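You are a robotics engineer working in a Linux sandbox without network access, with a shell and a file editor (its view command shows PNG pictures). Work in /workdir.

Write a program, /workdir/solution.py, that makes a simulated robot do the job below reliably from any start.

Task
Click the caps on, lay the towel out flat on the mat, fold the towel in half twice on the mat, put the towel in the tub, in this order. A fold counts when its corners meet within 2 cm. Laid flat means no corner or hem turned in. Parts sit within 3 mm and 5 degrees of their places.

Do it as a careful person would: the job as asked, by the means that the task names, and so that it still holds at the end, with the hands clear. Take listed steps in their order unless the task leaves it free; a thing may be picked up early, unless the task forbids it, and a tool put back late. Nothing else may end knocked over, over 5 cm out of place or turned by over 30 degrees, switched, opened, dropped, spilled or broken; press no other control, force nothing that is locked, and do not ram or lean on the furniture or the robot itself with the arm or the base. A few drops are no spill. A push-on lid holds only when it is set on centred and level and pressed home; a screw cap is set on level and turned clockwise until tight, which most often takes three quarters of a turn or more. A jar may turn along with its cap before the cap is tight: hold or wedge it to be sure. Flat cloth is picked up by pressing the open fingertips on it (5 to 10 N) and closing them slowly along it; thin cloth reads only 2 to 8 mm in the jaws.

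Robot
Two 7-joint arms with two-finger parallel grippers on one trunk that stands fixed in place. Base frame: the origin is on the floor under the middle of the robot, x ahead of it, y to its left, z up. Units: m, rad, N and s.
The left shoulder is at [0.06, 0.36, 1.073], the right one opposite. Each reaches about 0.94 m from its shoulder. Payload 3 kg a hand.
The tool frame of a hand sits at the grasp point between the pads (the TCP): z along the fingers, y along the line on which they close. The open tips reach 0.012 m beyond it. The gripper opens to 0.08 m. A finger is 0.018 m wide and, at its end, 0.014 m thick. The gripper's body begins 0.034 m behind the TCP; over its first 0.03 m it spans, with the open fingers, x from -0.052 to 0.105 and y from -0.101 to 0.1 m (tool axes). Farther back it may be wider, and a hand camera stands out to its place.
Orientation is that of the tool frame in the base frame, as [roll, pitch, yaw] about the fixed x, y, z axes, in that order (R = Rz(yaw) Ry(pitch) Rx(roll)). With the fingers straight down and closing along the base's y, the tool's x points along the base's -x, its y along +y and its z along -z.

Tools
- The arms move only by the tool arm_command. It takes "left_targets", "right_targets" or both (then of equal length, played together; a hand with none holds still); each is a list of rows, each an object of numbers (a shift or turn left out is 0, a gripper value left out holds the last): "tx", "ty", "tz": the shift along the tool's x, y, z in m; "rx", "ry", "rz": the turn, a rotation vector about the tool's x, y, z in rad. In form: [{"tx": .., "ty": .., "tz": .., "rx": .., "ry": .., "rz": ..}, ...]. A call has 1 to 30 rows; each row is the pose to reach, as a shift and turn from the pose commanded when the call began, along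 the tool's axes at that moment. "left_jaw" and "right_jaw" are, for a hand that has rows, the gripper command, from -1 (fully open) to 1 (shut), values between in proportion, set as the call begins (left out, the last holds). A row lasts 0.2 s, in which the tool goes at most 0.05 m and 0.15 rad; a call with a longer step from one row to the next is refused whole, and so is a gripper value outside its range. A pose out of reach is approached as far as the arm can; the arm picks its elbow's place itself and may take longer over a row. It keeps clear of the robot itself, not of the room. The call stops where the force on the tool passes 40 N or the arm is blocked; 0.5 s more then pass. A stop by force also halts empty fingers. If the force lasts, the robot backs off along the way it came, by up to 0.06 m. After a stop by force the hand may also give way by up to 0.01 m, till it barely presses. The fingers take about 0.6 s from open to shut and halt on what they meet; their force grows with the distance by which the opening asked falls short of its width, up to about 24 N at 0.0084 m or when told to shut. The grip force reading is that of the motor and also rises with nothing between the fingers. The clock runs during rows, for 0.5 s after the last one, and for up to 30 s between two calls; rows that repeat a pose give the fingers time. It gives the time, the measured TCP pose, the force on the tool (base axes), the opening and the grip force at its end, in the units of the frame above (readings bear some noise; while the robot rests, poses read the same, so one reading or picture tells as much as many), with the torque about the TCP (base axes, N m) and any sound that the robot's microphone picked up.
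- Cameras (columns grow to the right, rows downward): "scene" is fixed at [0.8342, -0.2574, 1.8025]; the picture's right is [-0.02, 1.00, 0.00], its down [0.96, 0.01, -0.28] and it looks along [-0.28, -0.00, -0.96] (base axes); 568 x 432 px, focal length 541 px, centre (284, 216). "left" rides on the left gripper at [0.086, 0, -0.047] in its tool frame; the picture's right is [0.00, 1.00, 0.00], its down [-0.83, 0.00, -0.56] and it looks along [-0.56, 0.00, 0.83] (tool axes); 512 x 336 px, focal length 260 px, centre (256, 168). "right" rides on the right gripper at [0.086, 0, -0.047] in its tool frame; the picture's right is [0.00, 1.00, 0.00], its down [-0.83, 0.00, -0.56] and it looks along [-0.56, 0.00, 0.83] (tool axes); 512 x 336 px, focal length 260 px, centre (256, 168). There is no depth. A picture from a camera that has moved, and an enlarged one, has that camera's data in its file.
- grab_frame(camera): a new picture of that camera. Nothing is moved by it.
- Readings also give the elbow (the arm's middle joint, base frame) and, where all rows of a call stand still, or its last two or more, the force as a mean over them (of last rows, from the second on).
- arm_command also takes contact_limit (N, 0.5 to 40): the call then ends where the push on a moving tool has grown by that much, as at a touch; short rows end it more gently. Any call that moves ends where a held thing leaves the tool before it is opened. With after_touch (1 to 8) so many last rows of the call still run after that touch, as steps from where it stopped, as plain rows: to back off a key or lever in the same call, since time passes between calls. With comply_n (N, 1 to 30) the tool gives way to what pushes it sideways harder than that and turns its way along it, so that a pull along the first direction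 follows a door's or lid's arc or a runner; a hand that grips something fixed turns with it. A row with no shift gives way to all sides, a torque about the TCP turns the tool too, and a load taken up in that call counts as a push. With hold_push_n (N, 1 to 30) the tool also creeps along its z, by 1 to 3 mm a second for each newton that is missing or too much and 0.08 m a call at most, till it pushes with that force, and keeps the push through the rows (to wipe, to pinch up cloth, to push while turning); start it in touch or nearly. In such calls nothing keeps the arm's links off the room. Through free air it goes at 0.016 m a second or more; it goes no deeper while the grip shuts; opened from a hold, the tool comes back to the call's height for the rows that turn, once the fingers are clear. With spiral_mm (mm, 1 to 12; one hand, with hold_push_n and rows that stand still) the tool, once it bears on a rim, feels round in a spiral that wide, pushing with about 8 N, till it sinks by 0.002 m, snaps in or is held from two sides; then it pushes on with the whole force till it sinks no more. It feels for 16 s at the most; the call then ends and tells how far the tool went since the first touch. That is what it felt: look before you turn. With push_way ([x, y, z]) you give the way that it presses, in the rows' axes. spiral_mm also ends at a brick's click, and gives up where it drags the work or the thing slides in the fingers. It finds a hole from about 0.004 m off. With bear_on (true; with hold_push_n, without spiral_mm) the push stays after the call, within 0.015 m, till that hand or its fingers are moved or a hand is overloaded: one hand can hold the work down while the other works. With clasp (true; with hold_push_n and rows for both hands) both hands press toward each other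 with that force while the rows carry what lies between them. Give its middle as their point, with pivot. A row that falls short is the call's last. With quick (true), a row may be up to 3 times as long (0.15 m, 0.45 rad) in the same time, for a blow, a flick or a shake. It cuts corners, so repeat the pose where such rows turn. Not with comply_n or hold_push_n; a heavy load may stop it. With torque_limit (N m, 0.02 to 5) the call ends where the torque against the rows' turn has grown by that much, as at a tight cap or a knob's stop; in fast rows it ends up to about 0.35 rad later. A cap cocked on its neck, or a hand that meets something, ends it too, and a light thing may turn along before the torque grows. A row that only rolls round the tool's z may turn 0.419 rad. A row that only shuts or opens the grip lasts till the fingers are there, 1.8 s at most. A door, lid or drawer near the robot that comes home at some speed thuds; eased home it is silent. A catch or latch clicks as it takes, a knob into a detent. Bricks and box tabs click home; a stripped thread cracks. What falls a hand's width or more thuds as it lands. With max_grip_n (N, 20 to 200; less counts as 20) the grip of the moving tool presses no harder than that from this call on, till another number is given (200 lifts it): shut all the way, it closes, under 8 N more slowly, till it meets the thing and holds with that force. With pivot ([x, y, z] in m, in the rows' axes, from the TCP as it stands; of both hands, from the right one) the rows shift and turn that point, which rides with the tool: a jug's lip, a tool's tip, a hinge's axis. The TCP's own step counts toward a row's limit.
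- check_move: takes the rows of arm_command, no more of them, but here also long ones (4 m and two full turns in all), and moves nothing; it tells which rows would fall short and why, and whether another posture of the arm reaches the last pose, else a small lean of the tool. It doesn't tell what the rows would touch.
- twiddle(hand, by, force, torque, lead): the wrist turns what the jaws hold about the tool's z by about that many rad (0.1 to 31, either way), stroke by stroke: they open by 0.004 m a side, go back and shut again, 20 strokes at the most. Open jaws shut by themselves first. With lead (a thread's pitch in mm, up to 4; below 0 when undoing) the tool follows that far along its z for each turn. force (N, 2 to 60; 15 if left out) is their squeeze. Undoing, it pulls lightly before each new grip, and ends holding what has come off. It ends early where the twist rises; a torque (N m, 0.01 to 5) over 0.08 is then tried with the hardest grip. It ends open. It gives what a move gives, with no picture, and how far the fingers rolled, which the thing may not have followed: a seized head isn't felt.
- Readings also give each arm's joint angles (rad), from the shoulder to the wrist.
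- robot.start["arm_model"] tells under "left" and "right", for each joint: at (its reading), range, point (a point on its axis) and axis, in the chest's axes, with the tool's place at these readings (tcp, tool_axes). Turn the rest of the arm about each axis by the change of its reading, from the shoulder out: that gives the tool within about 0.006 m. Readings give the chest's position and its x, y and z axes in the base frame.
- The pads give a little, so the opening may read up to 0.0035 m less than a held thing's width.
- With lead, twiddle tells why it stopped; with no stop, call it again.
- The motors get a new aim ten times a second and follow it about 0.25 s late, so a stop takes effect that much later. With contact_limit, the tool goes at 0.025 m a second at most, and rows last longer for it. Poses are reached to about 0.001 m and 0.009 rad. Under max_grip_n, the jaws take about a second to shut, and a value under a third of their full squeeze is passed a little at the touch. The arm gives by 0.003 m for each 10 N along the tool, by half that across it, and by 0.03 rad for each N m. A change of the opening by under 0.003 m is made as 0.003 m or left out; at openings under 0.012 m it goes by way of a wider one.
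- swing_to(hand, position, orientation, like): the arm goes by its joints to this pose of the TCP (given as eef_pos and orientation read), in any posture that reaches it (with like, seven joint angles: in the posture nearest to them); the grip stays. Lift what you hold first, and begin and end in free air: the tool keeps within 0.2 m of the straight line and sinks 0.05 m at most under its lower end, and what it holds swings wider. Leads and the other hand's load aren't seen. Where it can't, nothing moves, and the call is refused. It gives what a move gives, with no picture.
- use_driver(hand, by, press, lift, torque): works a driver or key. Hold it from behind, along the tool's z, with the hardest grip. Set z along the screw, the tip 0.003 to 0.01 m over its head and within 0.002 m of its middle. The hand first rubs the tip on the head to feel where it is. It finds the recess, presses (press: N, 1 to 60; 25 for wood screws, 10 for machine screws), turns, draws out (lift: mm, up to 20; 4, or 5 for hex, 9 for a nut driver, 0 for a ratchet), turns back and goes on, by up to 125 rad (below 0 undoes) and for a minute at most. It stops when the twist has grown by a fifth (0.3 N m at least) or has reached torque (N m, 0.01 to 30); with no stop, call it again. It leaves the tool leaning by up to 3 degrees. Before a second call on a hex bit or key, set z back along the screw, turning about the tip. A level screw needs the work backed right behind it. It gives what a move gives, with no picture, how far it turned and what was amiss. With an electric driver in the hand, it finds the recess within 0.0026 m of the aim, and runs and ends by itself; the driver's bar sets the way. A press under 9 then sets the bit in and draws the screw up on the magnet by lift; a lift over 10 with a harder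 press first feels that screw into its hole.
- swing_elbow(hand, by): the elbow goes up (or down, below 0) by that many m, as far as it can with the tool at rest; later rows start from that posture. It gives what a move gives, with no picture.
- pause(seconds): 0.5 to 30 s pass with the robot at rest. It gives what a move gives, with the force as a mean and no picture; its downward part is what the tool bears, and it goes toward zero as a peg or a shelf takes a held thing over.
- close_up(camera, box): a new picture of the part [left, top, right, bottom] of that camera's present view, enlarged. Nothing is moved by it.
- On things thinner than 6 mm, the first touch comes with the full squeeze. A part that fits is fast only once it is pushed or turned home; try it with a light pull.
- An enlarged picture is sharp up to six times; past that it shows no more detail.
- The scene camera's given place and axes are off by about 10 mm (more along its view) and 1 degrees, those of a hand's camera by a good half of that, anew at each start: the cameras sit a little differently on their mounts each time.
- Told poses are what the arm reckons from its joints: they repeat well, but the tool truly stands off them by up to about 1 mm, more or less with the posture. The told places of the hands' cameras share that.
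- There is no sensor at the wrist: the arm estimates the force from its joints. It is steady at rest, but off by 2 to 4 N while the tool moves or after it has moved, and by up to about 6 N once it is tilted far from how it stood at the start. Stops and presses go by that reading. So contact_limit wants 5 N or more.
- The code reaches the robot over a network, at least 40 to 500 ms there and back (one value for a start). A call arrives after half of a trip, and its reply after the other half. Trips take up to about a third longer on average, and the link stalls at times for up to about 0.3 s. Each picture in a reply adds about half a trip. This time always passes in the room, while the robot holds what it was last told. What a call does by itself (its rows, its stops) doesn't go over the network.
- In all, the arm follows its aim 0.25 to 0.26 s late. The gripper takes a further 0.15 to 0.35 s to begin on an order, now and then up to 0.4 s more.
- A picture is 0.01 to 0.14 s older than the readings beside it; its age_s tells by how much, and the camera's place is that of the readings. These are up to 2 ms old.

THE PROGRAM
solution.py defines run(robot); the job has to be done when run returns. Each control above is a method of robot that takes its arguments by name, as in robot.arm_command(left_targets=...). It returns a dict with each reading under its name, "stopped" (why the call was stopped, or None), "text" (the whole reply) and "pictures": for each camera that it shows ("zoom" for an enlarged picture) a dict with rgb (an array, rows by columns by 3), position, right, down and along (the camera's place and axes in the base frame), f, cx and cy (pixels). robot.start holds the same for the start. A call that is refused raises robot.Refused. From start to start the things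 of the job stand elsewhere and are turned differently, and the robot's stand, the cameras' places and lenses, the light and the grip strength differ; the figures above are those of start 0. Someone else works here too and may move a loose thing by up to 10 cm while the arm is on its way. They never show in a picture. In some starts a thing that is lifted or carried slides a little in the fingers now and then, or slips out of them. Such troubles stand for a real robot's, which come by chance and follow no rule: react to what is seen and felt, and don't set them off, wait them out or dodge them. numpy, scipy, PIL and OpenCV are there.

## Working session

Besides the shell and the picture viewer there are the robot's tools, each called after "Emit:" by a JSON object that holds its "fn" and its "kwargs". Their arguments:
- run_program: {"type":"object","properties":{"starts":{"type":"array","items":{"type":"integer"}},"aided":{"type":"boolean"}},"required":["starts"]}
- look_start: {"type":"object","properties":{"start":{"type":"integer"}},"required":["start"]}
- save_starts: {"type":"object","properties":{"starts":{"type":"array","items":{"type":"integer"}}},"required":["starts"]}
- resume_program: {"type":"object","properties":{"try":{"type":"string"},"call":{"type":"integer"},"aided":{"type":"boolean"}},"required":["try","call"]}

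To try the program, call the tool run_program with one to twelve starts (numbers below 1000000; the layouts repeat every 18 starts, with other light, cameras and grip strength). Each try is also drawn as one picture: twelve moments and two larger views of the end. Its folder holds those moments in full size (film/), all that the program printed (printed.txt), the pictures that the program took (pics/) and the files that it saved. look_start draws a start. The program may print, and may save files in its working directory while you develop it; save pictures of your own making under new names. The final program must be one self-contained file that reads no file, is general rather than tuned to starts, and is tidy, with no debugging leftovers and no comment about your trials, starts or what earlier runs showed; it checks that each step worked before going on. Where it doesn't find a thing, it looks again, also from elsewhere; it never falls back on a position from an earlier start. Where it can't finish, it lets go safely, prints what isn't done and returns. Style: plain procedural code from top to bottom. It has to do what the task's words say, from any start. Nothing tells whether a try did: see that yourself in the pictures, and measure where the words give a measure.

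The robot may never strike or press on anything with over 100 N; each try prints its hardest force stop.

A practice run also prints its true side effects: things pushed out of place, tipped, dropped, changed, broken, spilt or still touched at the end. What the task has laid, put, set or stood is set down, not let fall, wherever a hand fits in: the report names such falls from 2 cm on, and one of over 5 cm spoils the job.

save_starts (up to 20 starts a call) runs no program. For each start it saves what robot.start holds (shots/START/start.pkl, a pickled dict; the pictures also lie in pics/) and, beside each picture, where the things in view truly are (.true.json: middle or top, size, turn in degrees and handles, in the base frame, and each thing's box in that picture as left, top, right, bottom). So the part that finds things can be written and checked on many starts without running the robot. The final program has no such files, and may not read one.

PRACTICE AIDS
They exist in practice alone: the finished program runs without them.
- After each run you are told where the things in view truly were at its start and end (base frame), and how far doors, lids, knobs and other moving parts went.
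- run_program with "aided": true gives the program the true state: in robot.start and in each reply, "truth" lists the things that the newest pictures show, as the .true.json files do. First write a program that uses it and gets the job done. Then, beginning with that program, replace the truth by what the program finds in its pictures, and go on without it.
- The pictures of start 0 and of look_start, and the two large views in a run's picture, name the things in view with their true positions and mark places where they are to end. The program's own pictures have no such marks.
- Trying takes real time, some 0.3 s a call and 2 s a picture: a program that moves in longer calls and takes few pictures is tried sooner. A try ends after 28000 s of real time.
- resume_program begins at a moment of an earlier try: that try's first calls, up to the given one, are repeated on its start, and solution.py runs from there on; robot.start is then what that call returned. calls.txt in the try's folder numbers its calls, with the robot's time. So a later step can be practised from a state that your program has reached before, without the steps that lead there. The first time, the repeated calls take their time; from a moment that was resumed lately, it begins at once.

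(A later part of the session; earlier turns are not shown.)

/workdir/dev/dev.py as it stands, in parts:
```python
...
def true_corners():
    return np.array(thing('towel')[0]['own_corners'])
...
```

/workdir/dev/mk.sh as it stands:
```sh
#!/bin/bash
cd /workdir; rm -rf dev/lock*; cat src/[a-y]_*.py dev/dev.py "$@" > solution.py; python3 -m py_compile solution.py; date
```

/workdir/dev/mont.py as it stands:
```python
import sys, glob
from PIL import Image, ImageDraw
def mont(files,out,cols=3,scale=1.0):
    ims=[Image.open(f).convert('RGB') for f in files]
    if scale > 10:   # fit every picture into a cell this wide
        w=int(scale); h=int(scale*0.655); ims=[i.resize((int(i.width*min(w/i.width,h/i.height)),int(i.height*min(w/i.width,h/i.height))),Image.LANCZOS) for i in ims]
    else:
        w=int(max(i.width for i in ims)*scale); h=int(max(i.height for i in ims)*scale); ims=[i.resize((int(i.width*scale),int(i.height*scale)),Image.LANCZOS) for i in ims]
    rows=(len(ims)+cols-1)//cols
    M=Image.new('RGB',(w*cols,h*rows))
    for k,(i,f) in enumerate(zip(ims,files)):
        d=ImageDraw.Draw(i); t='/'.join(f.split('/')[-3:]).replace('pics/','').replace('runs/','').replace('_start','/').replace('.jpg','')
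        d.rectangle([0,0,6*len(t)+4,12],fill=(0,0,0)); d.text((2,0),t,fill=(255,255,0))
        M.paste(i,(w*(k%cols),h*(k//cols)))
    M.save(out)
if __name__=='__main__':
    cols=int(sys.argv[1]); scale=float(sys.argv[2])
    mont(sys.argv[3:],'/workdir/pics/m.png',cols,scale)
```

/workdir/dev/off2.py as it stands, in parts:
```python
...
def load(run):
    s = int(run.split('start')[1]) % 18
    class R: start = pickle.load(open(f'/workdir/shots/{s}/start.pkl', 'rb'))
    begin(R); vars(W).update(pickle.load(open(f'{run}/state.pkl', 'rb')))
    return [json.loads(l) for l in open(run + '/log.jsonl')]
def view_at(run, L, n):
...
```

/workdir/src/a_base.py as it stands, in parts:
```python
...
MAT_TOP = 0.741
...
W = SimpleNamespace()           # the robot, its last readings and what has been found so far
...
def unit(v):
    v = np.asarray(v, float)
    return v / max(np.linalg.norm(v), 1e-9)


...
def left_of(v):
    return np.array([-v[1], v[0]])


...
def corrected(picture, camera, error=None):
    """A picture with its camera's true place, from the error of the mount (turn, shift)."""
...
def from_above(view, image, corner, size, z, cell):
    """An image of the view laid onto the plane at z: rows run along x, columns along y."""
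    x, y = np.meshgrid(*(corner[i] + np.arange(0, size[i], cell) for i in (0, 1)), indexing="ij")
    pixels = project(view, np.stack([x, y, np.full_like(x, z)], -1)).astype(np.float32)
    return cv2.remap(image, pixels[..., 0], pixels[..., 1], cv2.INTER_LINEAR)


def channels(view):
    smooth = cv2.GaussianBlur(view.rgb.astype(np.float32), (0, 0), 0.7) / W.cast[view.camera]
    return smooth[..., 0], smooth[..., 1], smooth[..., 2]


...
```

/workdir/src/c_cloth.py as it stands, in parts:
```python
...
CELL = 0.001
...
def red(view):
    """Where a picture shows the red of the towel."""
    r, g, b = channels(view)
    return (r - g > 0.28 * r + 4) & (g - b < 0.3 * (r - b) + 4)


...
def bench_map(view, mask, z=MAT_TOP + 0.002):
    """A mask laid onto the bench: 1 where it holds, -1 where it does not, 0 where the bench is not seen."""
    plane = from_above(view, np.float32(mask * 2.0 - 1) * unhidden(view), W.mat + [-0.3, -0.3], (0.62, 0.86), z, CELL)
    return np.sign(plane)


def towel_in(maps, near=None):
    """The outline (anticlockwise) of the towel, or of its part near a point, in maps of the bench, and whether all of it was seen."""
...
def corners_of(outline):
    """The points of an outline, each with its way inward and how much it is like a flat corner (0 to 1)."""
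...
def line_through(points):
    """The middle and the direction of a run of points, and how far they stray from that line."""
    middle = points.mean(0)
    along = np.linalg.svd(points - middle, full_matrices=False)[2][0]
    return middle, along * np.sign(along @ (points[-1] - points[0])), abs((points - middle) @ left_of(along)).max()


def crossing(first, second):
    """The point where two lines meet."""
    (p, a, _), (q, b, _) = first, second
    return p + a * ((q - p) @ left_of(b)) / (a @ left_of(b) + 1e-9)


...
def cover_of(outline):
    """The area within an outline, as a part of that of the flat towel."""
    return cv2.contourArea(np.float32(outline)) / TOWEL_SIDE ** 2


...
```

```bash
cd /workdir && cat dev/dev.py dev/zm.py dev/w4.py dev/off2.py dev/x13.py; cat dev/notes.sh
```

```text
# ---------------------------------------------------------------- development only
import time, json, pickle, os
np.set_printoptions(precision=4, suppress=True, linewidth=200)
class Log:
    def __init__(self, robot):
        self.r = robot; self.start = robot.start; self.Refused = robot.Refused; self.n = 0
        self.put('start', {}, robot.start)
    def put(self, name, kw, r):
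        with open('log.jsonl', 'a') as f:
            f.write(json.dumps({'n': self.n, 'call': name, 'kw': kw, 'r': {k: v for k, v in r.items() if k not in ('pictures', 'text')}}, default=lambda o: np.asarray(o).tolist()) + '\n')
        if name == 'swing_to' and abs(np.array(r[kw['hand'] + '_joint angles']) - kw['like']).max() > 0.1: say('POSTURE', np.round(kw['like'], 2), np.round(r[kw['hand'] + '_joint angles'], 2))
        odd = [f'{k}: {v}' for k, v in r.items() if 'reach' in k or 'short' in k]
        if name != 'check_move' and ((r.get('stopped') and 'contact_limit' not in kw) or odd): say('ODD', (r.get('stopped') or '')[11:75], str(odd)[:90] if odd else '')
    def __getattr__(self, name):
        def f(**kw):
            r = getattr(self.r, name)(**kw); self.n += 1; self.put(name, kw, r)
            if r.get('t', 0) > getattr(W, 'cap', 1e9): raise Unfinished('cap')
            return r
        return f
def tidy(x):
    if isinstance(x, SimpleNamespace): return '<' + ' '.join(f'{k}={tidy(v)}' for k, v in vars(x).items()) + '>'
    if isinstance(x, (tuple, list)): return '(' + ','.join(str(tidy(v)) for v in x) + ')'
    if isinstance(x, (bool, np.bool_)): return 'TF'[not x]
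    if isinstance(x, (float, np.floating)): return '%.4g' % x
    if isinstance(x, np.ndarray): return np.round(x, 3)
    return x
def guarded(job):
    import traceback
    try: job()
    except Unfinished as e: say('UNFINISHED', e)
    except Exception: say('CRASH', traceback.format_exc()[-900:])
    keep()
def say(*a):
    with open('notes.txt', 'a') as f:
        print('[%d %.0fs]' % (getattr(getattr(W, 'robot', None), 'n', 0), getattr(W, 'now', {}).get('t', 0)), *[tidy(x) for x in a], file=f)
def thing(name):
    return [t for t in W.now.get('truth', []) if t['name'] == name]
def show(tag, side):
    say(tag, side[0], 'z%.1f' % ((pose_of(side)[2] - 0.752) * 1000), 'F%.1f' % W.now[side + '_contact_force'][2], 'gap%.1f' % (1000 * opening(side)), 'STOP' if W.now.get('stopped') else '')
def own(tag=''):
    t = thing('towel')
    say('true', tag, ' '.join('(%d,%d,%d)' % tuple(c) for c in np.round((np.array(t[0]['own_corners']) - [*W.mat, TABLE]) * 1000)) + ' open %s' % t[0]['lies_open'] if t else None)
def which():
    L = {0: 0.663, 1: 0.4811, 2: 0.4093, 3: 0.4069, 4: 0.5888, 5: 0.5664, 6: 0.5196, 7: 0.4851, 8: 0.4822, 9: 0.4817, 10: 0.5131, 11: 0.4842, 12: 0.6504, 13: 0.6041, 14: 0.4091, 15: 0.5896, 16: 0.6065, 17: 0.6792}
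    return min(L, key=lambda s: abs(L[s] - W.robot.start['left_eef_pos'][0]))
def keep():
    pickle.dump({k: v for k, v in vars(W).items() if k not in ('robot', 'now', 'view')}, open('state.pkl', 'wb'))
def quick_begin(robot, s=None):
    begin(Log(robot))
    s = which() if s is None else s
    f = f'/workdir/cache/{s}.pkl'
    if os.path.exists(f): vars(W).update(pickle.load(open(f, 'rb')))
    else:
        find_mat(); keep(); say('calibrated')
def last():
    return {k: v for k, v in W.last.items() if k != 'pictures'}
NPIC = [0]
def snap(tag, view, outline=None, marks=()):
    "top view with marks; x runs up, y runs left as the robot sees it"
    im = from_above(view, view.rgb, W.mat + [-0.3, -0.3], (0.56, 0.86), MAT_TOP + 0.002, CELL).copy()
    px = lambda p: tuple(int(v) for v in ((np.asarray(p)[:2] - W.mat + 0.3) / CELL)[::-1])
    if outline is not None:
        for p in outline[::4]: cv2.circle(im, px(p), 0, (255, 255, 255), -1)
    for p in marks: cv2.circle(im, px(p), 4, (255, 255, 0), 1)
    im = im[::-1, ::-1].copy()
    t = thing('towel')
    for k, c in enumerate(t[0]['own_corners'] if t else []):
        q = np.array(px(c)); q = (im.shape[1] - 1 - int(q[0]), im.shape[0] - 1 - int(q[1]))
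        cv2.circle(im, q, 2, (0, 255, 255), -1); cv2.putText(im, '%d:%d' % (k, round((c[2] - MAT_TOP) * 1000)), (q[0] + 4, q[1] - 4), 0, 0.45, (0, 255, 255), 1)
    NPIC[0] += 1
    cv2.imwrite('s%02d_%s.jpg' % (NPIC[0], tag), im[..., ::-1])
def brief(corners):
    return ' '.join('(%d,%d:%d)' % (*((c.xy - W.mat) * 1000), c.square * 100) for c in corners)
def resume_begin(robot, run):
    s = int(run.split('start')[1]) % 18
    log = Log(robot); now = dict(robot.start)
    first = json.loads(open(f'/workdir/runs/{run}/log.jsonl').readline())['r']
    log.start = pickle.load(open(f'/workdir/shots/{s}/start.pkl', 'rb'))
    begin(log); W.now.update({k: v for k, v in now.items()})
    vars(W).update(pickle.load(open(f'/workdir/runs/{run}/state.pkl', 'rb')))
def peek(tag, side, xy, half=0.05, z=0.745):
    "enlarged picture round a point"
    v = close_look(side, [[xy[0] + a, xy[1] + b, z] for a in (-half, half) for b in (-half, half)], 2)
    NPIC[0] += 1
    cv2.imwrite('s%02d_%s.jpg' % (NPIC[0], tag), v.rgb[..., ::-1])
    return v
def true_corners():
    return np.array(thing('towel')[0]['own_corners'])
def variant():
    for k in range(20):
        try: os.mkdir(f'/workdir/dev/lock{k}'); return k
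        except FileExistsError: pass
def replay(run, numbers):
    L = [json.loads(l) for l in open(f'/workdir/runs/{run}/log.jsonl')]
    for n in numbers:
        if L[n]['call'] not in ('grab_frame', 'close_up'): call(L[n]['call'], **L[n]['kw'])
def true_things():
    T = [t for c in ('scene', 'left', 'right') for t in json.load(open(f'/workdir/shots/{which()}/pics/000_{c}.true.json'))['things']]
    m = [t for t in T if t['name'] == 'glue manifold'][0]
    W.things['manifold'] = (np.array(m['centre'][:2]), np.radians(m['yaw']), MANIFOLD)
    W.things['tub'] = (W.mat + [-0.1, 0.325], 0.0, TUB)
def tcorner(k):
    C = true_corners()[:, :2]
    return C[k], unit(C[k - 2] - C[k])
def tstate(tag, k):
    if not thing('towel'): return say(tag, 'unseen')
    C = true_corners()
    say(tag, 'k%d' % k, 'sides %d %d diag %d z %d' % tuple(1000 * v for v in (*(np.linalg.norm(C[k, :2] - C[(k + j) % 4, :2]) for j in (1, 3, 2)), C[k, 2] - MAT_TOP)), ((C[k, :2] - W.mat) * 1000).round())
def meet(tag):
    if not thing('towel'): return say(tag, 'unseen')
    C = true_corners()
    say(tag, 'MAX%d' % max(1000 * np.linalg.norm(a - b) for a, b in itertools.combinations(C, 2)), ' '.join('%d,%d,%d' % tuple(c) for c in np.round((C - [*W.mat, TABLE]) * 1000)))
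def hem_dump(v):
    NPIC[0] += 1; cv2.imwrite('s%02d_hem.jpg' % NPIC[0], v.rgb[..., ::-1]); pickle.dump(v, open('hem%d.pkl' % NPIC[0], 'wb'))
def dump(tag, outline):
    pickle.dump((outline, true_corners() if thing('towel') else None, W.view), open('%s%d.pkl' % (tag, NPIC[0]), 'wb'))
def shot(tag, cams=('left', 'right')):
    NPIC[0] += 1
    cv2.imwrite('s%02d_%s.jpg' % (NPIC[0], tag), np.hstack([look(c).rgb[..., ::-1] for c in cams]))
def true_offset(side, grip):
    if not thing('towel'): return
    C = true_corners()[:, :2]; C = C[np.argsort(C[:, 1] * INWARD[side])[:2]]; C = C[np.argsort(C[:, 0])]
    say('offset', side[0], '%.1f' % (1000 * (grip.pose[:2] - C.mean(0)) @ unit(C[1] - C[0])), 'len %.1f' % (1000 * np.linalg.norm(C[1] - C[0])))
def true_offset2(grips):
    if not thing('towel'): return
    C = true_corners()[:, :2]; C = C[np.argsort(C[:, 1])]; a, b = C[:2].mean(0), C[2:].mean(0)
    say('offset2', *['%.1f' % (1000 * (g.pose[:2] - (a + b) / 2) @ unit(b - a)) for g in grips.values()])
def job():
    do_the_towel(); say('DONE'); clear_hands(); meet('END')
def params(v):
    W.v = v; W.deadline = 1e9; W.cap = 660; W.backs = [(0.028,), (0.028, 0.0), (0.028,), ()][v % 4]
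def run(robot):
    v = variant()
    quick_begin(robot); true_things(); params(v)
    say('v', v, W.backs)
    guarded(job)
import sys, os, json, glob, pickle
exec(open('/workdir/solution.py').read())
def load(run):
    s = int(run.split('start')[1]) % 18
    class R: start = pickle.load(open(f'/workdir/shots/{s}/start.pkl', 'rb'))
    begin(R); vars(W).update(pickle.load(open(f'{run}/state.pkl', 'rb')))
    return [json.loads(l) for l in open(run + '/log.jsonl')]
def view_at(run, L, n):
    k = sum(l['call'] in ('grab_frame', 'close_up') for l in L[:n + 1])
    cam = L[n]['kw']['camera']
    f = sorted(g for g in glob.glob(f'{run}/pics/*.json') if 'true' not in g and not os.path.basename(g).startswith('000'))[k - 1]
    j = json.load(open(f)); j = j.get('camera', j) if isinstance(j.get('camera'), dict) else j
    pic = {q: np.array(j[q]) for q in ('position', 'right', 'down', 'along', 'f', 'cx', 'cy')}
    pic['rgb'] = cv2.imread(f[:-5] + '.png')[..., ::-1]
    for l in L[:n + 1]: W.now.update(l['r'])
    return corrected(pic, cam)
def zs(tag):
    C = true_corners(); say(tag, ((C[:, 2] - TABLE) * 1000).round(), ((C[0, :2] - W.mat) * 1000).round())
def job():
    W.cap = 1e9
    xy, inward = tcorner(0); zs('start')
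    def at(d, closing): return low_poses('right', xy + d * inward, closing, (0.0, 0.2, -0.2), 0.0)[0]
    def done(pose, tag):
        show(tag, 'right'); zs('pressed'); move({'right': raised(pose, 0.05)}); call('pause', seconds=1); zs('after'); peek('c', 'right', xy + 0.02 * inward, 0.05)
    pose = at(0.018, left_of(inward))
    travel('right', pose, 0.014, 0.85, 0.0, 0.05)
    bear_down({'right': pose}, 0.0015); set_jaws(['right'], 0.036, max_grip_n=20); call('pause', seconds=1); done(pose, 'spread')
    pose = at(0.014, inward)
    travel('right', pose, 0.0, 0.85, 0.0, 0.05)
    for depth, secs in ((0.002, 0.5), (0.006, 8)):
        bear_down({'right': pose}, depth); call('pause', seconds=secs); done(pose, 'press')
    a = pose + pose_at(0.04 * inward, 0); b = pose - pose_at(0.02 * inward, 0)
    bear_down({'right': a}, 0.001); move({'right': raised(b, -0.001)}, step=0.005); done(pose, 'slide')
def run(robot):
    resume_begin(robot, '080_start13')
    guarded(job)
#!/bin/bash
for d in "$@"; do echo == ${d#runs/}; grep -v "POSTURE\|\] lay 0.001" $d/notes.txt | grep -v "${SKIP:-zzzz}" | grep "${ONLY:-.}" | sed 's/^\[\([0-9]*\) [0-9]*s\]/\1/; s/  */ /g; s/\b0\.\([0-9]\)/.\1/g' | cut -c1-${CUT:-125}; done
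```

```bash
cd /workdir && bash dev/mk.sh dev/zm.py dev/w4.py >/dev/null && ls runs/080_start3 | head -50 && ls runs/080_start3/pics | head -12 && cat > dev/sq.py <<'E'
exec(open('/workdir/dev/off2.py').read())
def say(*a): pass
def view_n(run, L, n):
    cam = L[n]['kw']['camera']
    f = f'{run}/pics/%03d_{cam}' % n
    j = json.load(open(f + '.json')); j = j.get('camera', j) if isinstance(j.get('camera'), dict) else j
    pic = {q: np.array(j[q]) for q in ('position', 'right', 'down', 'along', 'f', 'cx', 'cy')}
    pic['rgb'] = cv2.imread(f + '.png')[..., ::-1]
    for l in L[:n + 1]: W.now.update(l['r'])
    return corrected(pic, cam)
if __name__ == '__main__':
  for run in sys.argv[1:]:
    L = load(run)
    ns = [l['n'] for l in L if l['call'] == 'grab_frame'][1:3]
    maps = []
    for n in ns:
        v = view_n(run, L, n); maps.append(bench_map(v, red(v)))
    outline, whole = towel_in(maps)
    C = true_corners()
    print(run[-7:], ns, whole, 'cover %.2f' % cover_of(outline), ' | '.join('sq%.2f a%.2f d%s' % (c.square, c.angle, np.sort(np.linalg.norm(C[:, :2] - c.xy, axis=1) * 1000).astype(int)[:2]) for c in sorted(corners_of(outline), key=lambda c: -c.square)[:3]))
E
python3 dev/sq.py runs/080_start*
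```

```text
calls.txt
film
film.png
log.jsonl
notes.txt
pics
printed.txt
s01_one.jpg
s02_letgo.jpg
s03_one.jpg
s04_two.jpg
s05_apex.jpg
s06_letgo.jpg
s07_one.jpg
s08_letgo.jpg
s09_one.jpg
s10_letgo.jpg
s11_one.jpg
s12_letgo.jpg
s13_one.jpg
s14_letgo.jpg
s15_one.jpg
s16_two.jpg
s17_apex.jpg
s18_two.jpg
s19_two.jpg
s20_two.jpg
s21_two.jpg
solution.py
state.pkl
000_left.json
000_left.png
000_right.json
000_right.png
000_scene.json
000_scene.png
002_left.json
002_left.png
007_left.json
007_left.png
011_left.json
011_left.pngTraceback (most recent call last):
  File "/workdir/dev/sq.py", line 17, in <module>
    v = view_n(run, L, n); maps.append(bench_map(v, red(v)))
  File "/workdir/dev/sq.py", line 6, in view_n
    j = json.load(open(f + '.json')); j = j.get('camera', j) if isinstance(j.get('camera'), dict) else j
                  ~~~~^^^^^^^^^^^^^
FileNotFoundError: [Errno 2] No such file or directory: 'runs/080_start1/pics/006_left.json'
```

```bash
cd /workdir && python3 - <<'E'
import json
L=[json.loads(l) for l in open('runs/080_start3/log.jsonl')]
print([(l['n'],l['call'],l['kw'].get('camera')) for l in L[:14]])
E
head -14 runs/080_start3/calls.txt | cut -c1-100
```

```text
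[(0, 'start', None), (1, 'swing_to', None), (2, 'grab_frame', 'left'), (3, 'swing_to', None), (4, 'swing_to', None), (5, 'arm_command', None), (6, 'grab_frame', 'left'), (7, 'swing_to', None), (8, 'arm_command', None), (9, 'grab_frame', 'left'), (10, 'swing_to', None), (11, 'arm_command', None), (12, 'grab_frame', 'left'), (13, 'arm_command', None)]
1 4.0 s swing_to
2 4.2 s grab_frame
3 5.6 s swing_to
4 9.1 s swing_to
5 9.9 s arm_command
6 10.0 s grab_frame
7 11.5 s swing_to
8 12.3 s arm_command
9 12.4 s grab_frame
10 16.6 s swing_to
11 17.7 s arm_command
12 17.8 s grab_frame
13 18.9 s arm_command
14 20.9 s arm_command
```

```bash
cd /workdir && sed -i 's/v = view_n(run, L, n)/v = view_at(run, L, n)/' dev/sq.py && python3 dev/sq.py runs/080_start*; python3 dev/mont.py 4 430 runs/080_start{3,7,9,15}/s01_one.jpg runs/080_start{3,7,9,15}/s02_*.jpg runs/080_start{3,7,9,15}/s03_*.jpg
```

```text
_start1 [6, 9] True cover 0.27 sq0.80 a1.72 d[  3 122] | sq0.00 a2.42 d[56 98] | sq0.00 a2.48 d[ 84 130]
start10 [6, 9] False cover 0.29 sq0.83 a1.75 d[  3 129] | sq0.01 a2.37 d[128 137] | sq0.00 a1.90 d[34 44]
start12 [6, 9] True cover 0.26 sq0.82 a1.72 d[  4 113] | sq0.46 a1.94 d[102 135] | sq0.29 a1.86 d[48 53]
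start13 [6, 9] True cover 0.30 sq0.83 a1.71 d[  2 139] | sq0.00 a1.90 d[38 56] | sq0.00 a2.39 d[62 99]
start15 [6, 9] True cover 0.29 sq0.00 a2.17 d[ 98 143] | sq0.00 a2.24 d[ 19 136] | sq0.00 a2.39 d[59 84]
start17 [6, 9] True cover 0.28 sq0.68 a1.78 d[  4 137] | sq0.01 a2.29 d[63 78] | sq0.00 a2.23 d[ 7 58]
_start2 [6, 9] True cover 0.27 sq0.80 a1.74 d[  3 127] | sq0.13 a2.14 d[112 138] | sq0.03 a1.84 d[36 61]
_start3 [6, 9] True cover 0.27 sq0.08 a2.16 d[ 18 115] | sq0.00 a2.18 d[65 86] | sq0.00 a2.15 d[115 128]
_start4 [6, 9] True cover 0.26 sq0.66 a1.73 d[  2 128] | sq0.00 a2.23 d[65 69] | sq0.00 a1.82 d[16 46]
_start5 [6, 9] True cover 0.29 sq0.70 a1.78 d[  4 129] | sq0.00 a2.29 d[ 63 108] | sq0.00 a1.88 d[40 55]
_start7 [6, 9] True cover 0.27 sq0.21 a2.02 d[ 90 147] | sq0.01 a2.39 d[59 65] | sq0.00 a2.11 d[55 79]
_start9 [6, 9] True cover 0.27 sq0.59 a1.74 d[ 91 136] | sq0.01 a2.10 d[ 10 127] | sq0.00 a2.32 d[60 93]
```

View /workdir/pics/m.png

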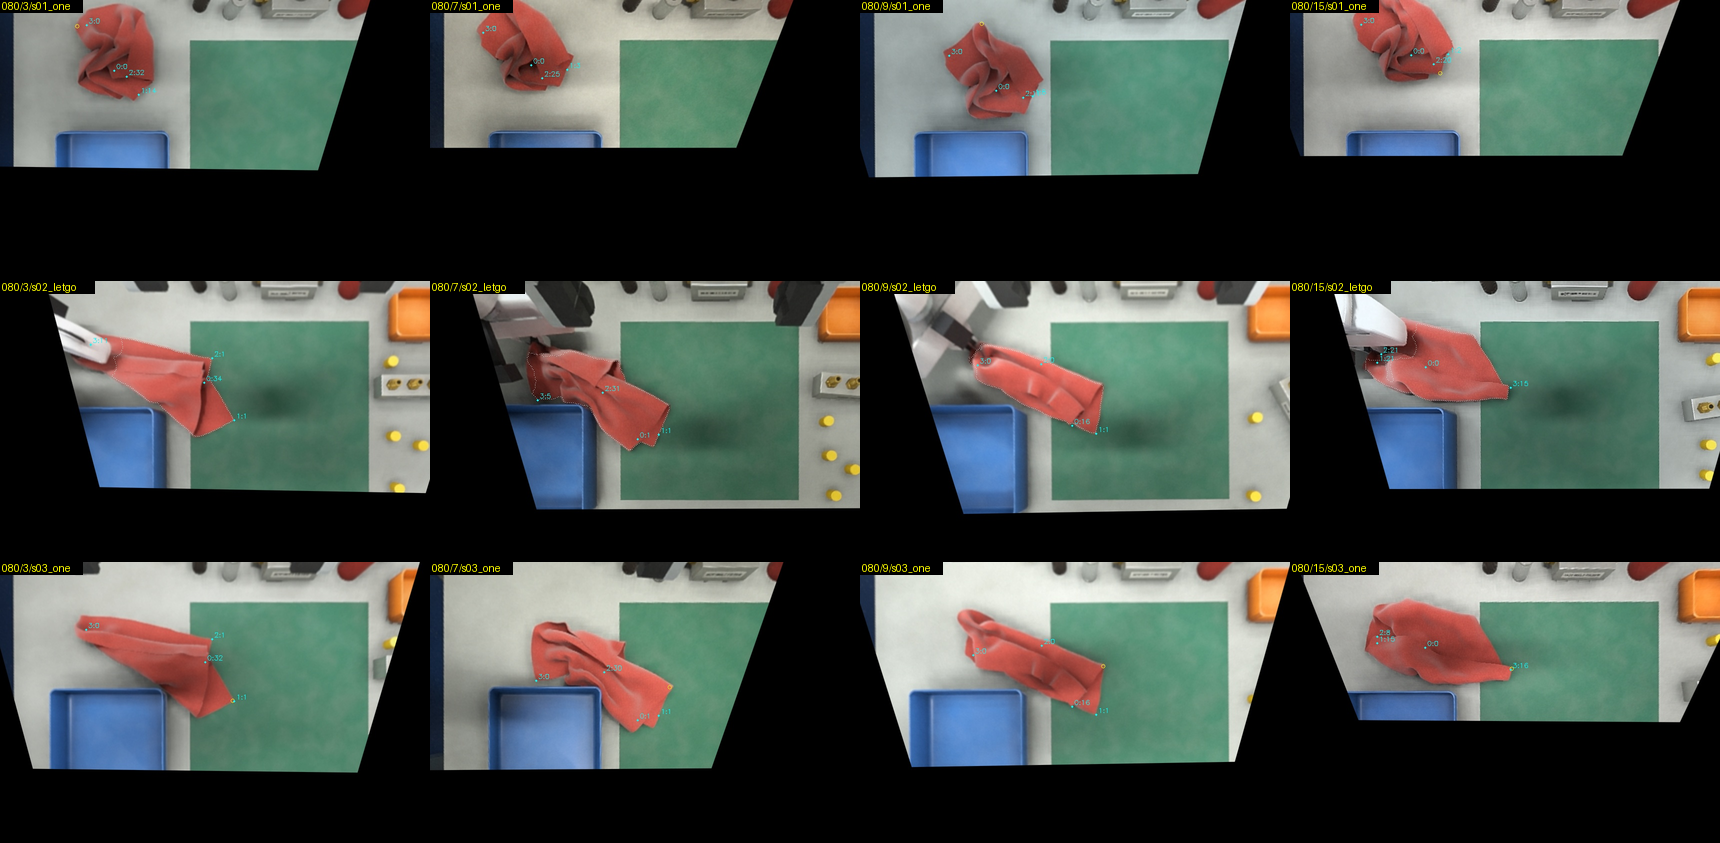

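```bash
cd /workdir && python3 dev/mont.py 4 430 runs/080_start3/s0[4-7]*.jpg runs/080_start15/s0[4-9]*.jpg runs/080_start15/s1[0-1]*.jpg runs/080_start9/s0[4-7]*.jpg; ONLY="pinch\|tail\|did\|SEEN\|hang" CUT=90 bash dev/notes.sh runs/080_start3 runs/080_start15 | awk '/==/{n=0} n++<24'
```

```text
== 080_start3
9 SEEN .269 [143. 134. 173. 181.] [14. 17. 28. 13.] bow 24.1 off 402
16 pinch R [3. 0.] 0 lean0.0 l z1.1 F8.0 gap2.7 
19 did one
22 tail .3197 .807 .3046 2
24 did None
32 SEEN .347 [159. 113. 347. 322.] [ 2. 32. 97. 20.] bow 52.9 off 432
40 pinch X [-1. -2.] 0 lean0.0 l z1.1 F1.4 gap2.1 
44 did one
47 tail .3536 .01214 .4609 1
55 pinch R [ 3. -4.] 0 lean0.0 r z2.5 F7.8 gap3.0 
58 hang .394
62 did tips
66 tail .3484 9.822e-05 .5235 2
72 did bared
76 tail .3344 4.016e-08 .4805 0
78 did None
86 SEEN .490 [123. 353. 287. 143.] [ 0. 43. 15. 16.] bow 56.9 off 310
94 pinch R [-6. 2.] 0 lean0.0 l z2.4 F5.6 gap2.9 
97 did one
100 tail .3178 .01596 .4773 0
102 did None
111 SEEN .529 [290. 298. 209. 186.] [79. 15. 23. 37.] bow 58.6 off 415
119 pinch R [-8. -7.] 0 lean0.4 l z4.6 F6.9 gap2.0 
== 080_start15
9 SEEN .287 [142. 133. 183. 202.] [22. 14. 23. 19.] bow 22.2 off 446
16 pinch R [ 3. -7.] 0 lean0.0 l z4.4 F6.7 gap2.7 
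20 did one
23 tail .2691 .0006942 .3106 0
25 did None
33 SEEN .389 [286. 288. 142. 135.] [24. 22. 30. 65.] bow 43.9 off 416
40 pinch X [0. 0.] 0 lean0.0 l z3.6 F2.6 gap3.5 
43 did one
46 tail .3491 .0004777 .4053 1
54 pinch X [-6. 1.] 0 lean0.0 r z1.3 F-1.9 gap2.7 
57 hang .393
61 did tips
65 tail .3465 3.735e-06 .4537 1
67 did None
75 SEEN .504 [271. 400. 227. 185.] [ 47. 37. 113. 2.] bow 80.2 off 326
83 pinch R [2. 3.] 0 lean0.0 l z2.5 F7.6 gap2.7 
86 did one
89 tail .3235 .001059 .4188 1
91 did None
99 SEEN .451 [118. 393. 234. 229.] [69. 27. 6. 25.] bow 58.1 off 433
107 pinch X [14. -2.] 0 lean0.1 r z3.3 F2.2 gap3.0 
113 did one
120 SEEN .565 [182. 214. 335. 386.] [ 36. 19. 52. 122.] bow 87.6 off 300
```

View /workdir/pics/m.png

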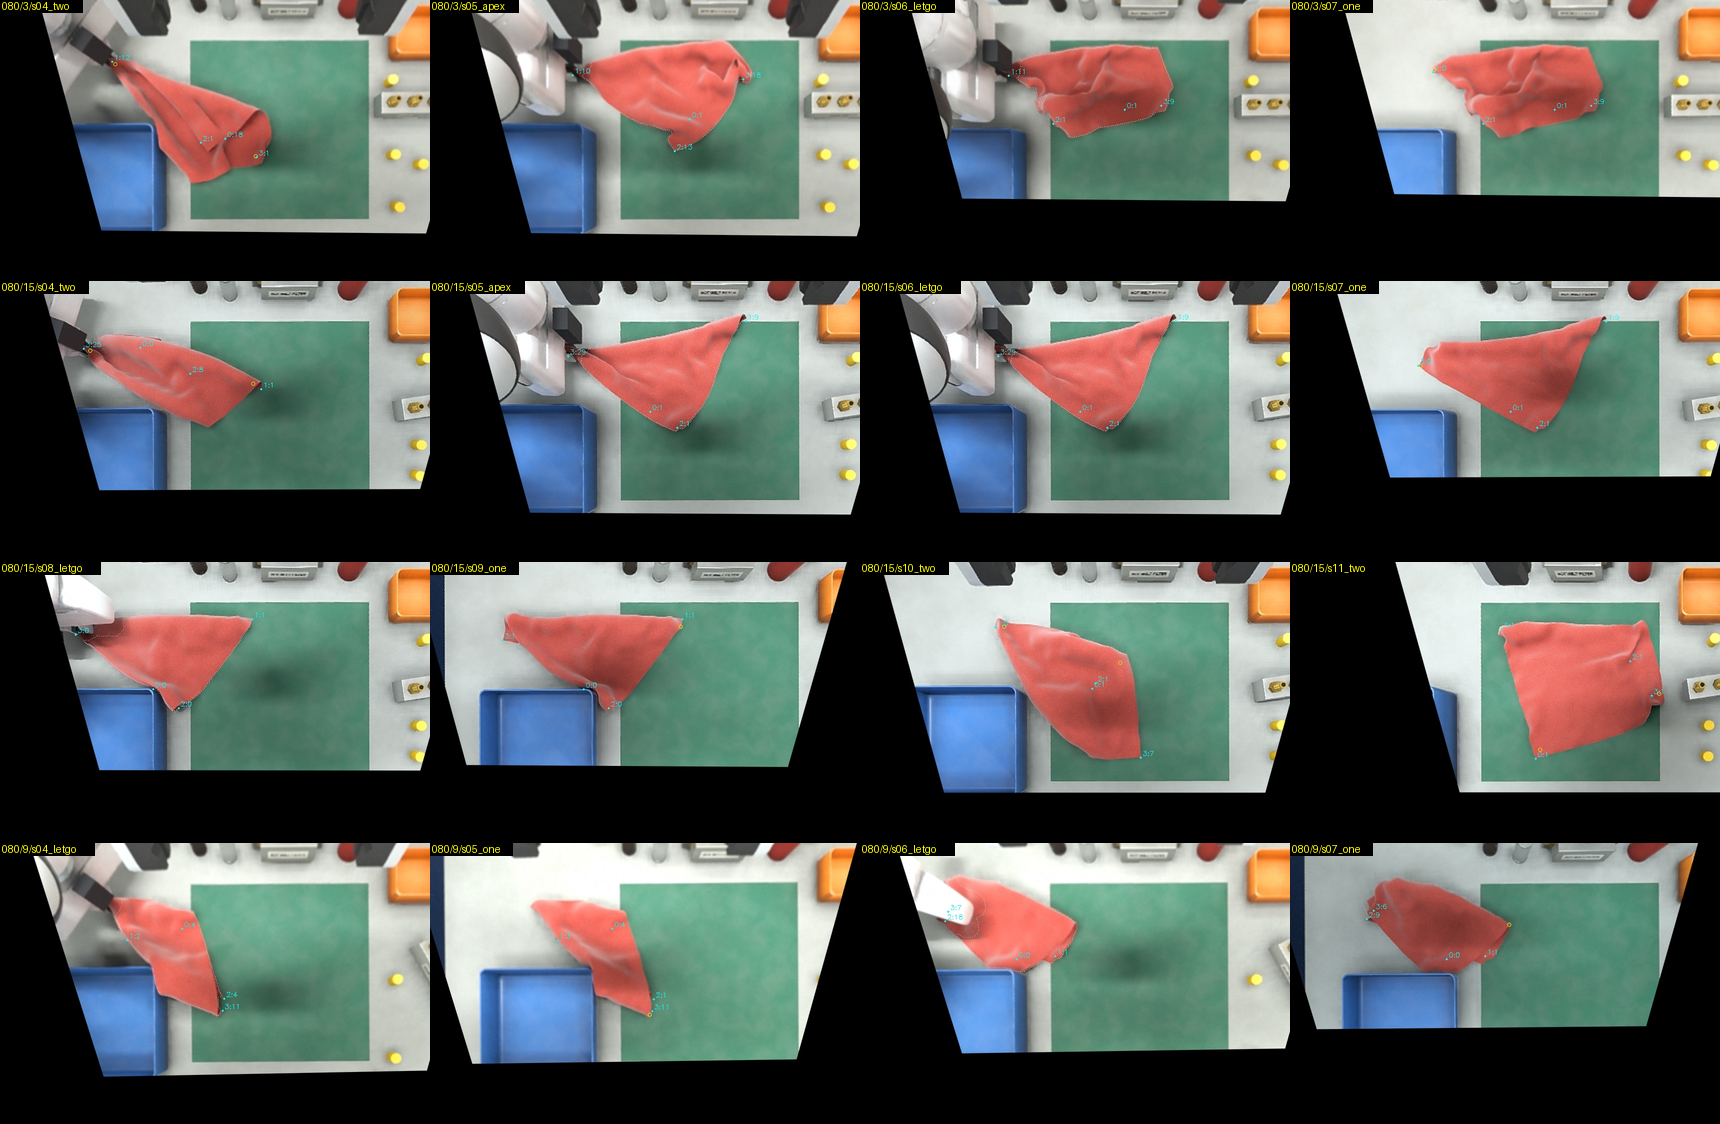

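```bash
cd /workdir && cat > dev/heaps.py <<'E'
exec(open('/workdir/dev/off2.py').read())
def say(*a): pass
ims = []
for run in sys.argv[1:]:
    L = load(run)
    ns = [l['n'] for l in L if l['call'] == 'grab_frame'][1:3]
    v = view_at(run, L, ns[1])
    C = true_corners()
    o, _ = towel_in([bench_map(v, red(v))]); mid = (o.min(0) + o.max(0)) / 2
    c = 0.00055; im = from_above(v, v.rgb, mid - 0.12, (0.24, 0.24), MAT_TOP + 0.002, c)[::-1, ::-1].copy()
    for k, p in enumerate(C):
        q = ((mid + 0.12 - p[:2]) / c)[::-1].astype(int)
        cv2.circle(im, tuple(q), 2, (0, 255, 255), -1); cv2.putText(im, '%d:%d' % (k, round((p[2] - MAT_TOP) * 1000)), tuple(q + 5), 0, 0.5, (0, 255, 255), 1)
    cv2.putText(im, run[-7:], (4, 14), 0, 0.5, (255, 255, 0), 1)
    ims.append(im[:436, :436])
cv2.imwrite('/workdir/pics/m.png', np.vstack([np.hstack(ims[i:i + 4]) for i in range(0, len(ims), 4)])[..., ::-1])
E
python3 dev/heaps.py runs/080_start{1,12,4,17,3,7,9,15}
```

```text
(no output)
```

View /workdir/pics/m.png

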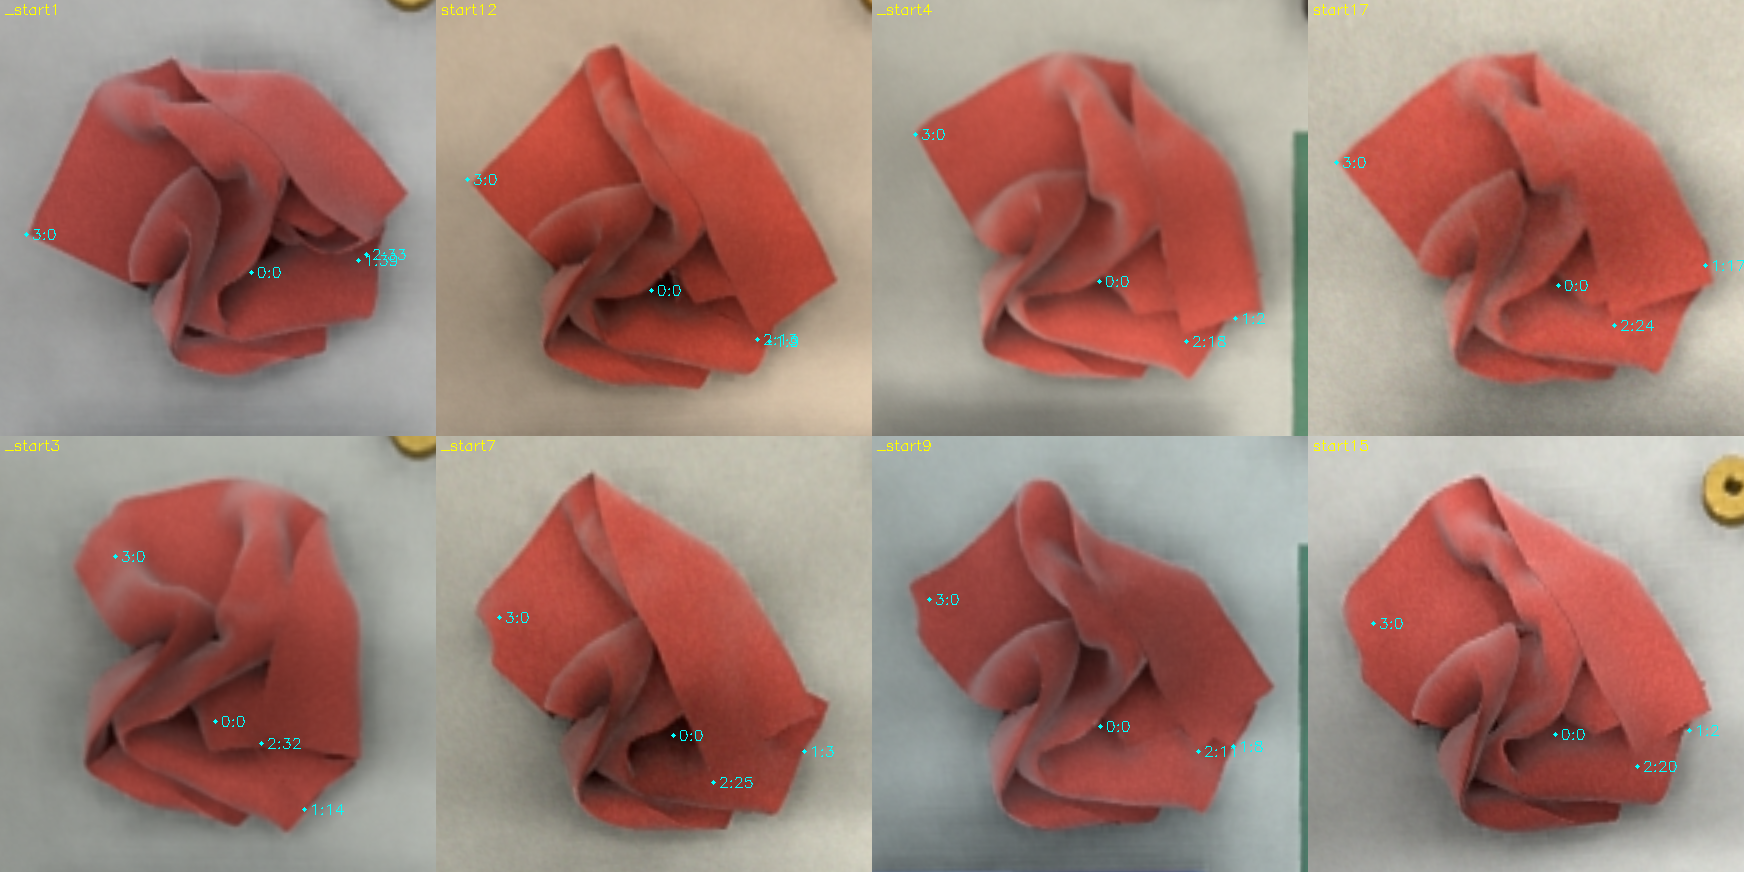

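```bash
cd /workdir && cat > dev/heaps2.py <<'E'
exec(open('/workdir/dev/off2.py').read())
def say(*a): pass
ims = []
for run in sys.argv[1:]:
    L = load(run)
    ns = [l['n'] for l in L if l['call'] == 'grab_frame'][1:3]
    maps = []
    for n in ns:
        v = view_at(run, L, n); maps.append(bench_map(v, red(v)))
    C = true_corners()
    o, _ = towel_in(maps); mid = (o.min(0) + o.max(0)) / 2
    D = cv2.distanceTransform(np.uint8(np.max(maps, 0) > 0), cv2.DIST_L2, 5)
    ij = np.int32(np.round((o - W.mat + 0.3) / CELL)); rise = D[ij[:, 0], ij[:, 1]]
    c = 0.00055; im = from_above(v, v.rgb, mid - 0.12, (0.24, 0.24), MAT_TOP + 0.002, c)[::-1, ::-1].copy()
    for p, r in zip(o, rise):
        q = ((mid + 0.12 - p[:2]) / c)[::-1].astype(int)
        cv2.circle(im, tuple(q), 2, (0, 255, 0) if r < 1.5 else (255, 255, 0) if r < 2.5 else (255, 255, 255) if r < 4 else (0, 0, 255), -1)
    ims.append(im[:436, :436])
cv2.imwrite('/workdir/pics/m.png', cv2.resize(np.vstack([np.hstack(ims[i:i + 4]) for i in range(0, len(ims), 4)])[..., ::-1], None, fx=0.7, fy=0.7, interpolation=cv2.INTER_AREA))
E
python3 dev/heaps2.py runs/080_start{1,12,4,17,3,7,9,15}
```

```text
(no output)
```

View /workdir/pics/m.png

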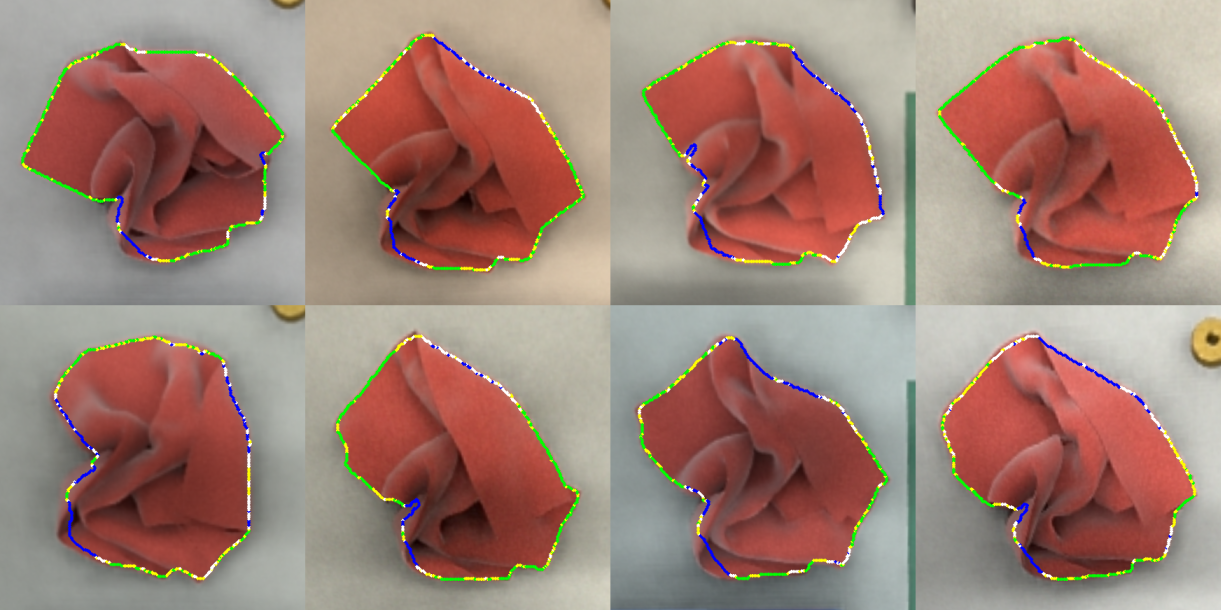

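Emit:
{"fn": "save_starts", "kwargs": {"starts": [19,21,25,27,33,39,43,37]}}

```text
shots/19: start.pkl, pics/000_scene.true.json, pics/000_right.true.json, pics/000_left.true.json
shots/21: start.pkl, pics/000_scene.true.json, pics/000_right.true.json, pics/000_left.true.json
shots/25: start.pkl, pics/000_scene.true.json, pics/000_right.true.json, pics/000_left.true.json
shots/27: start.pkl, pics/000_scene.true.json, pics/000_right.true.json, pics/000_left.true.json
shots/33: start.pkl, pics/000_scene.true.json, pics/000_right.true.json, pics/000_left.true.json
shots/39: start.pkl, pics/000_scene.true.json, pics/000_right.true.json, pics/000_left.true.json
shots/43: start.pkl, pics/000_scene.true.json, pics/000_right.true.json, pics/000_left.true.json
shots/37: start.pkl, pics/000_scene.true.json, pics/000_right.true.json, pics/000_left.true.json
```

```bash
cd /workdir && python3 - <<'E'
import json,glob,numpy as np
for s in [1,19,37,3,21,39,7,25,43,9,27,15,33,0,6,8,11,14,16]:
    T=[t for c in ('scene','left','right') for t in json.load(open(f'shots/{s}/pics/000_{c}.true.json'))['things'] if t['name']=='towel']
    print(s, (np.array(T[0]['own_corners'])*1000).round().astype(int).tolist() if T else None)
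E
```

```text
1 [[659, 152, 741], [666, 93, 780], [669, 89, 774], [680, 276, 741]]
19 [[659, 152, 741], [666, 93, 780], [669, 89, 774], [680, 276, 741]]
37 [[659, 152, 741], [666, 93, 780], [669, 89, 774], [680, 276, 741]]
3 [[658, 177, 741], [610, 128, 755], [646, 152, 773], [749, 232, 741]]
21 [[658, 177, 741], [610, 127, 755], [646, 152, 773], [749, 232, 741]]
39 [[658, 177, 741], [610, 127, 755], [646, 152, 773], [749, 232, 741]]
7 [[770, 152, 741], [761, 80, 744], [744, 130, 766], [835, 248, 741]]
25 [[770, 153, 741], [761, 80, 744], [744, 130, 766], [835, 248, 741]]
43 [[770, 153, 741], [761, 80, 744], [744, 130, 766], [835, 248, 741]]
9 [[668, 85, 741], [657, 12, 749], [654, 31, 752], [738, 179, 741]]
27 [[668, 85, 741], [657, 12, 749], [654, 31, 752], [738, 179, 741]]
15 [[690, -37, 741], [692, -111, 743], [672, -82, 761], [751, 63, 741]]
33 [[690, -37, 741], [692, -111, 743], [672, -82, 761], [751, 63, 741]]
0 [[745, 28, 741], [714, -40, 756], [729, 3, 777], [832, 138, 741]]
6 [[601, -36, 741], [562, -103, 748], [595, -50, 765], [691, 48, 741]]
8 [[570, -16, 741], [535, -76, 755], [553, -78, 753], [633, 84, 741]]
11 [[710, 115, 741], [700, 67, 757], [713, 48, 754], [735, 238, 741]]
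14 [[714, 118, 741], [708, 55, 756], [716, 69, 768], [732, 246, 741]]
16 [[649, 132, 741], [621, 73, 772], [629, 66, 761], [703, 238, 741]]
```

```bash
cd /workdir && cat > dev/heaps3.py <<'E'
exec(open('/workdir/dev/off2.py').read())
def say(*a): pass
def blunt_corners(outline):
    count, found = len(outline), []
    legs = [line_through(outline[(i + np.arange(36)) % count]) for i in range(count)]
    for i, width in itertools.product(range(0, count, 2), range(24, 64, 4)):
        before, after = legs[(i - 36) % count], legs[(i + width) % count]
        a, b = before[1], after[1]
        if left_of(a) @ b < 0.8: continue
        fold = outline[(i + np.arange(width)) % count]
        tip = crossing(before, after); missing = np.linalg.norm(fold - tip, axis=1).min()
        middle, along, stray = line_through(fold[2:-2])
        flaws = np.array([a @ b / 0.3, max(before[2], after[2]) / 0.002, stray / 0.003, along @ unit(b - a) / 0.5])
        if 0.008 < missing < 0.035: found.append(SimpleNamespace(xy=middle, inward=unit(b - a), missing=missing, score=np.exp(-flaws @ flaws), flaws=flaws))
    found.sort(key=lambda c: -c.score); best = []
    for c in found:
        if all(np.linalg.norm(c.xy - d.xy) > 0.03 for d in best): best.append(c)
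    return best
for run in sys.argv[1:]:
    L = load(run)
    ns = [l['n'] for l in L if l['call'] == 'grab_frame'][1:3]
    maps = []
    for n in ns:
        v = view_at(run, L, n); maps.append(bench_map(v, red(v)))
    C = true_corners()
    o, _ = towel_in(maps)
    print(run[-7:], ' | '.join('%.2f m%d d%d %s' % (c.score, c.missing * 1000, 1000 * np.linalg.norm(C[3, :2] - c.xy), c.flaws.round(1)) for c in blunt_corners(o)[:3]))
E
python3 dev/heaps3.py runs/080_start{1,12,4,17,3,7,9,15}
```

```text
_start1 0.25 m17 d101 [ 0.7  0.8  0.4 -0.1] | 0.11 m14 d108 [0.2 1.5 0.3 0.1] | 0.08 m22 d151 [0.1 1.5 0.3 0.2]
start12 0.31 m10 d123 [0.7 0.6 0.3 0.5] | 0.02 m13 d169 [ 1.   0.9  1.4 -0.5] | 0.01 m8 d115 [ 1.1  1.   0.4 -1.4]
_start4 0.31 m19 d97 [0.5 0.7 0.5 0.3] | 0.20 m18 d116 [-0.2  1.2  0.3  0.1] | 0.11 m22 d154 [0.  1.2 0.7 0.4]
start17 0.27 m14 d98 [0.8 0.6 0.4 0.5] | 0.08 m9 d27 [-0.4  0.8  0.3  1.3] | 0.07 m18 d162 [0.4 1.3 0.5 0.7]
_start3 0.36 m20 d93 [0.3 0.4 0.7 0.6] | 0.19 m9 d126 [0.7 0.9 0.2 0.5] | 0.15 m25 d16 [-1.1  0.5  0.5 -0.4]
_start7 0.48 m18 d11 [-0.1  0.4  0.7  0.3] | 0.08 m18 d101 [-0.6  1.4  0.2  0.3] | 0.08 m21 d144 [0.2 1.4 0.6 0.5]
_start9 0.51 m14 d9 [-0.4  0.5  0.3  0.5] | 0.12 m21 d172 [0.2 1.2 0.3 0.7] | 0.08 m13 d150 [0.7 1.2 0.5 0.7]
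start15 0.43 m20 d11 [0.  0.5 0.6 0.4] | 0.30 m8 d82 [0.4 0.5 0.4 0.8] | 0.09 m11 d46 [ 1.   1.2  0.3 -0. ]
```

```bash
cd /workdir && python3 - <<'E'
s = open('dev/heaps3.py').read()
s = s[:s.index("    print(run[-7:]")] + '''    light = np.log(from_above(v, channels(v)[0], W.mat + [-0.3, -0.3], (0.62, 0.86), MAT_TOP + 0.002, CELL) + 1)
    inner = cv2.erode(np.uint8(np.min(maps, 0) > 0), np.ones((9, 9))) > 0
    G = np.hypot(*np.gradient(cv2.GaussianBlur(light, (0, 0), 0.8)))
    P = W.mat - 0.3 + np.argwhere(inner) * CELL; g = G[inner]
    def rough(xy, r):
        m = np.linalg.norm(P - xy, axis=1) < r
        return 1000 * np.percentile(g[m], 98)
    print(run[-7:], ' | '.join('%.2f d%d r%d' % (c.score, 1000 * np.linalg.norm(C[3, :2] - c.xy), rough(c.xy, 0.035)) for c in blunt_corners(o)[:3]), '  SQ ', ' | '.join('%.2f d%d r%d' % (c.square, 1000 * np.linalg.norm(C[3, :2] - c.xy), rough(c.xy, 0.045)) for c in corners_of(o) if c.square > 0.05))
'''
open('dev/heaps4.py', 'w').write(s)
E
python3 dev/heaps4.py runs/080_start*
```

```text
_start1 0.25 d101 r85 | 0.11 d108 r178 | 0.08 d151 r60   SQ  0.80 d3 r9
start10 0.15 d163 r130 | 0.08 d124 r67 | 0.07 d193 r17   SQ  0.83 d3 r15
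start12 0.31 d123 r104 | 0.02 d169 r55 | 0.01 d115 r66   SQ  0.82 d4 r13 | 0.29 d208 r12 | 0.46 d102 r66
start13 0.54 d110 r54 | 0.16 d203 r13 | 0.11 d134 r120   SQ  0.83 d2 r8
start15 0.43 d11 r10 | 0.30 d82 r94 | 0.09 d46 r47   SQ  
start17 0.27 d98 r75 | 0.08 d27 r13 | 0.07 d162 r79   SQ  0.68 d4 r9
_start2 0.50 d132 r106 | 0.34 d107 r120 | 0.12 d198 r15   SQ  0.80 d3 r11 | 0.13 d112 r148
_start3 0.36 d93 r52 | 0.19 d126 r189 | 0.15 d16 r15   SQ  0.08 d18 r16
_start4 0.31 d97 r57 | 0.20 d116 r95 | 0.11 d154 r103   SQ  0.66 d2 r8
_start5 0.27 d145 r141 | 0.17 d195 r13 | 0.13 d26 r12   SQ  0.70 d4 r10
_start7 0.48 d11 r11 | 0.08 d101 r221 | 0.08 d144 r90   SQ  0.21 d90 r53
_start9 0.51 d9 r9 | 0.12 d172 r13 | 0.08 d150 r92   SQ  0.59 d91 r80
```

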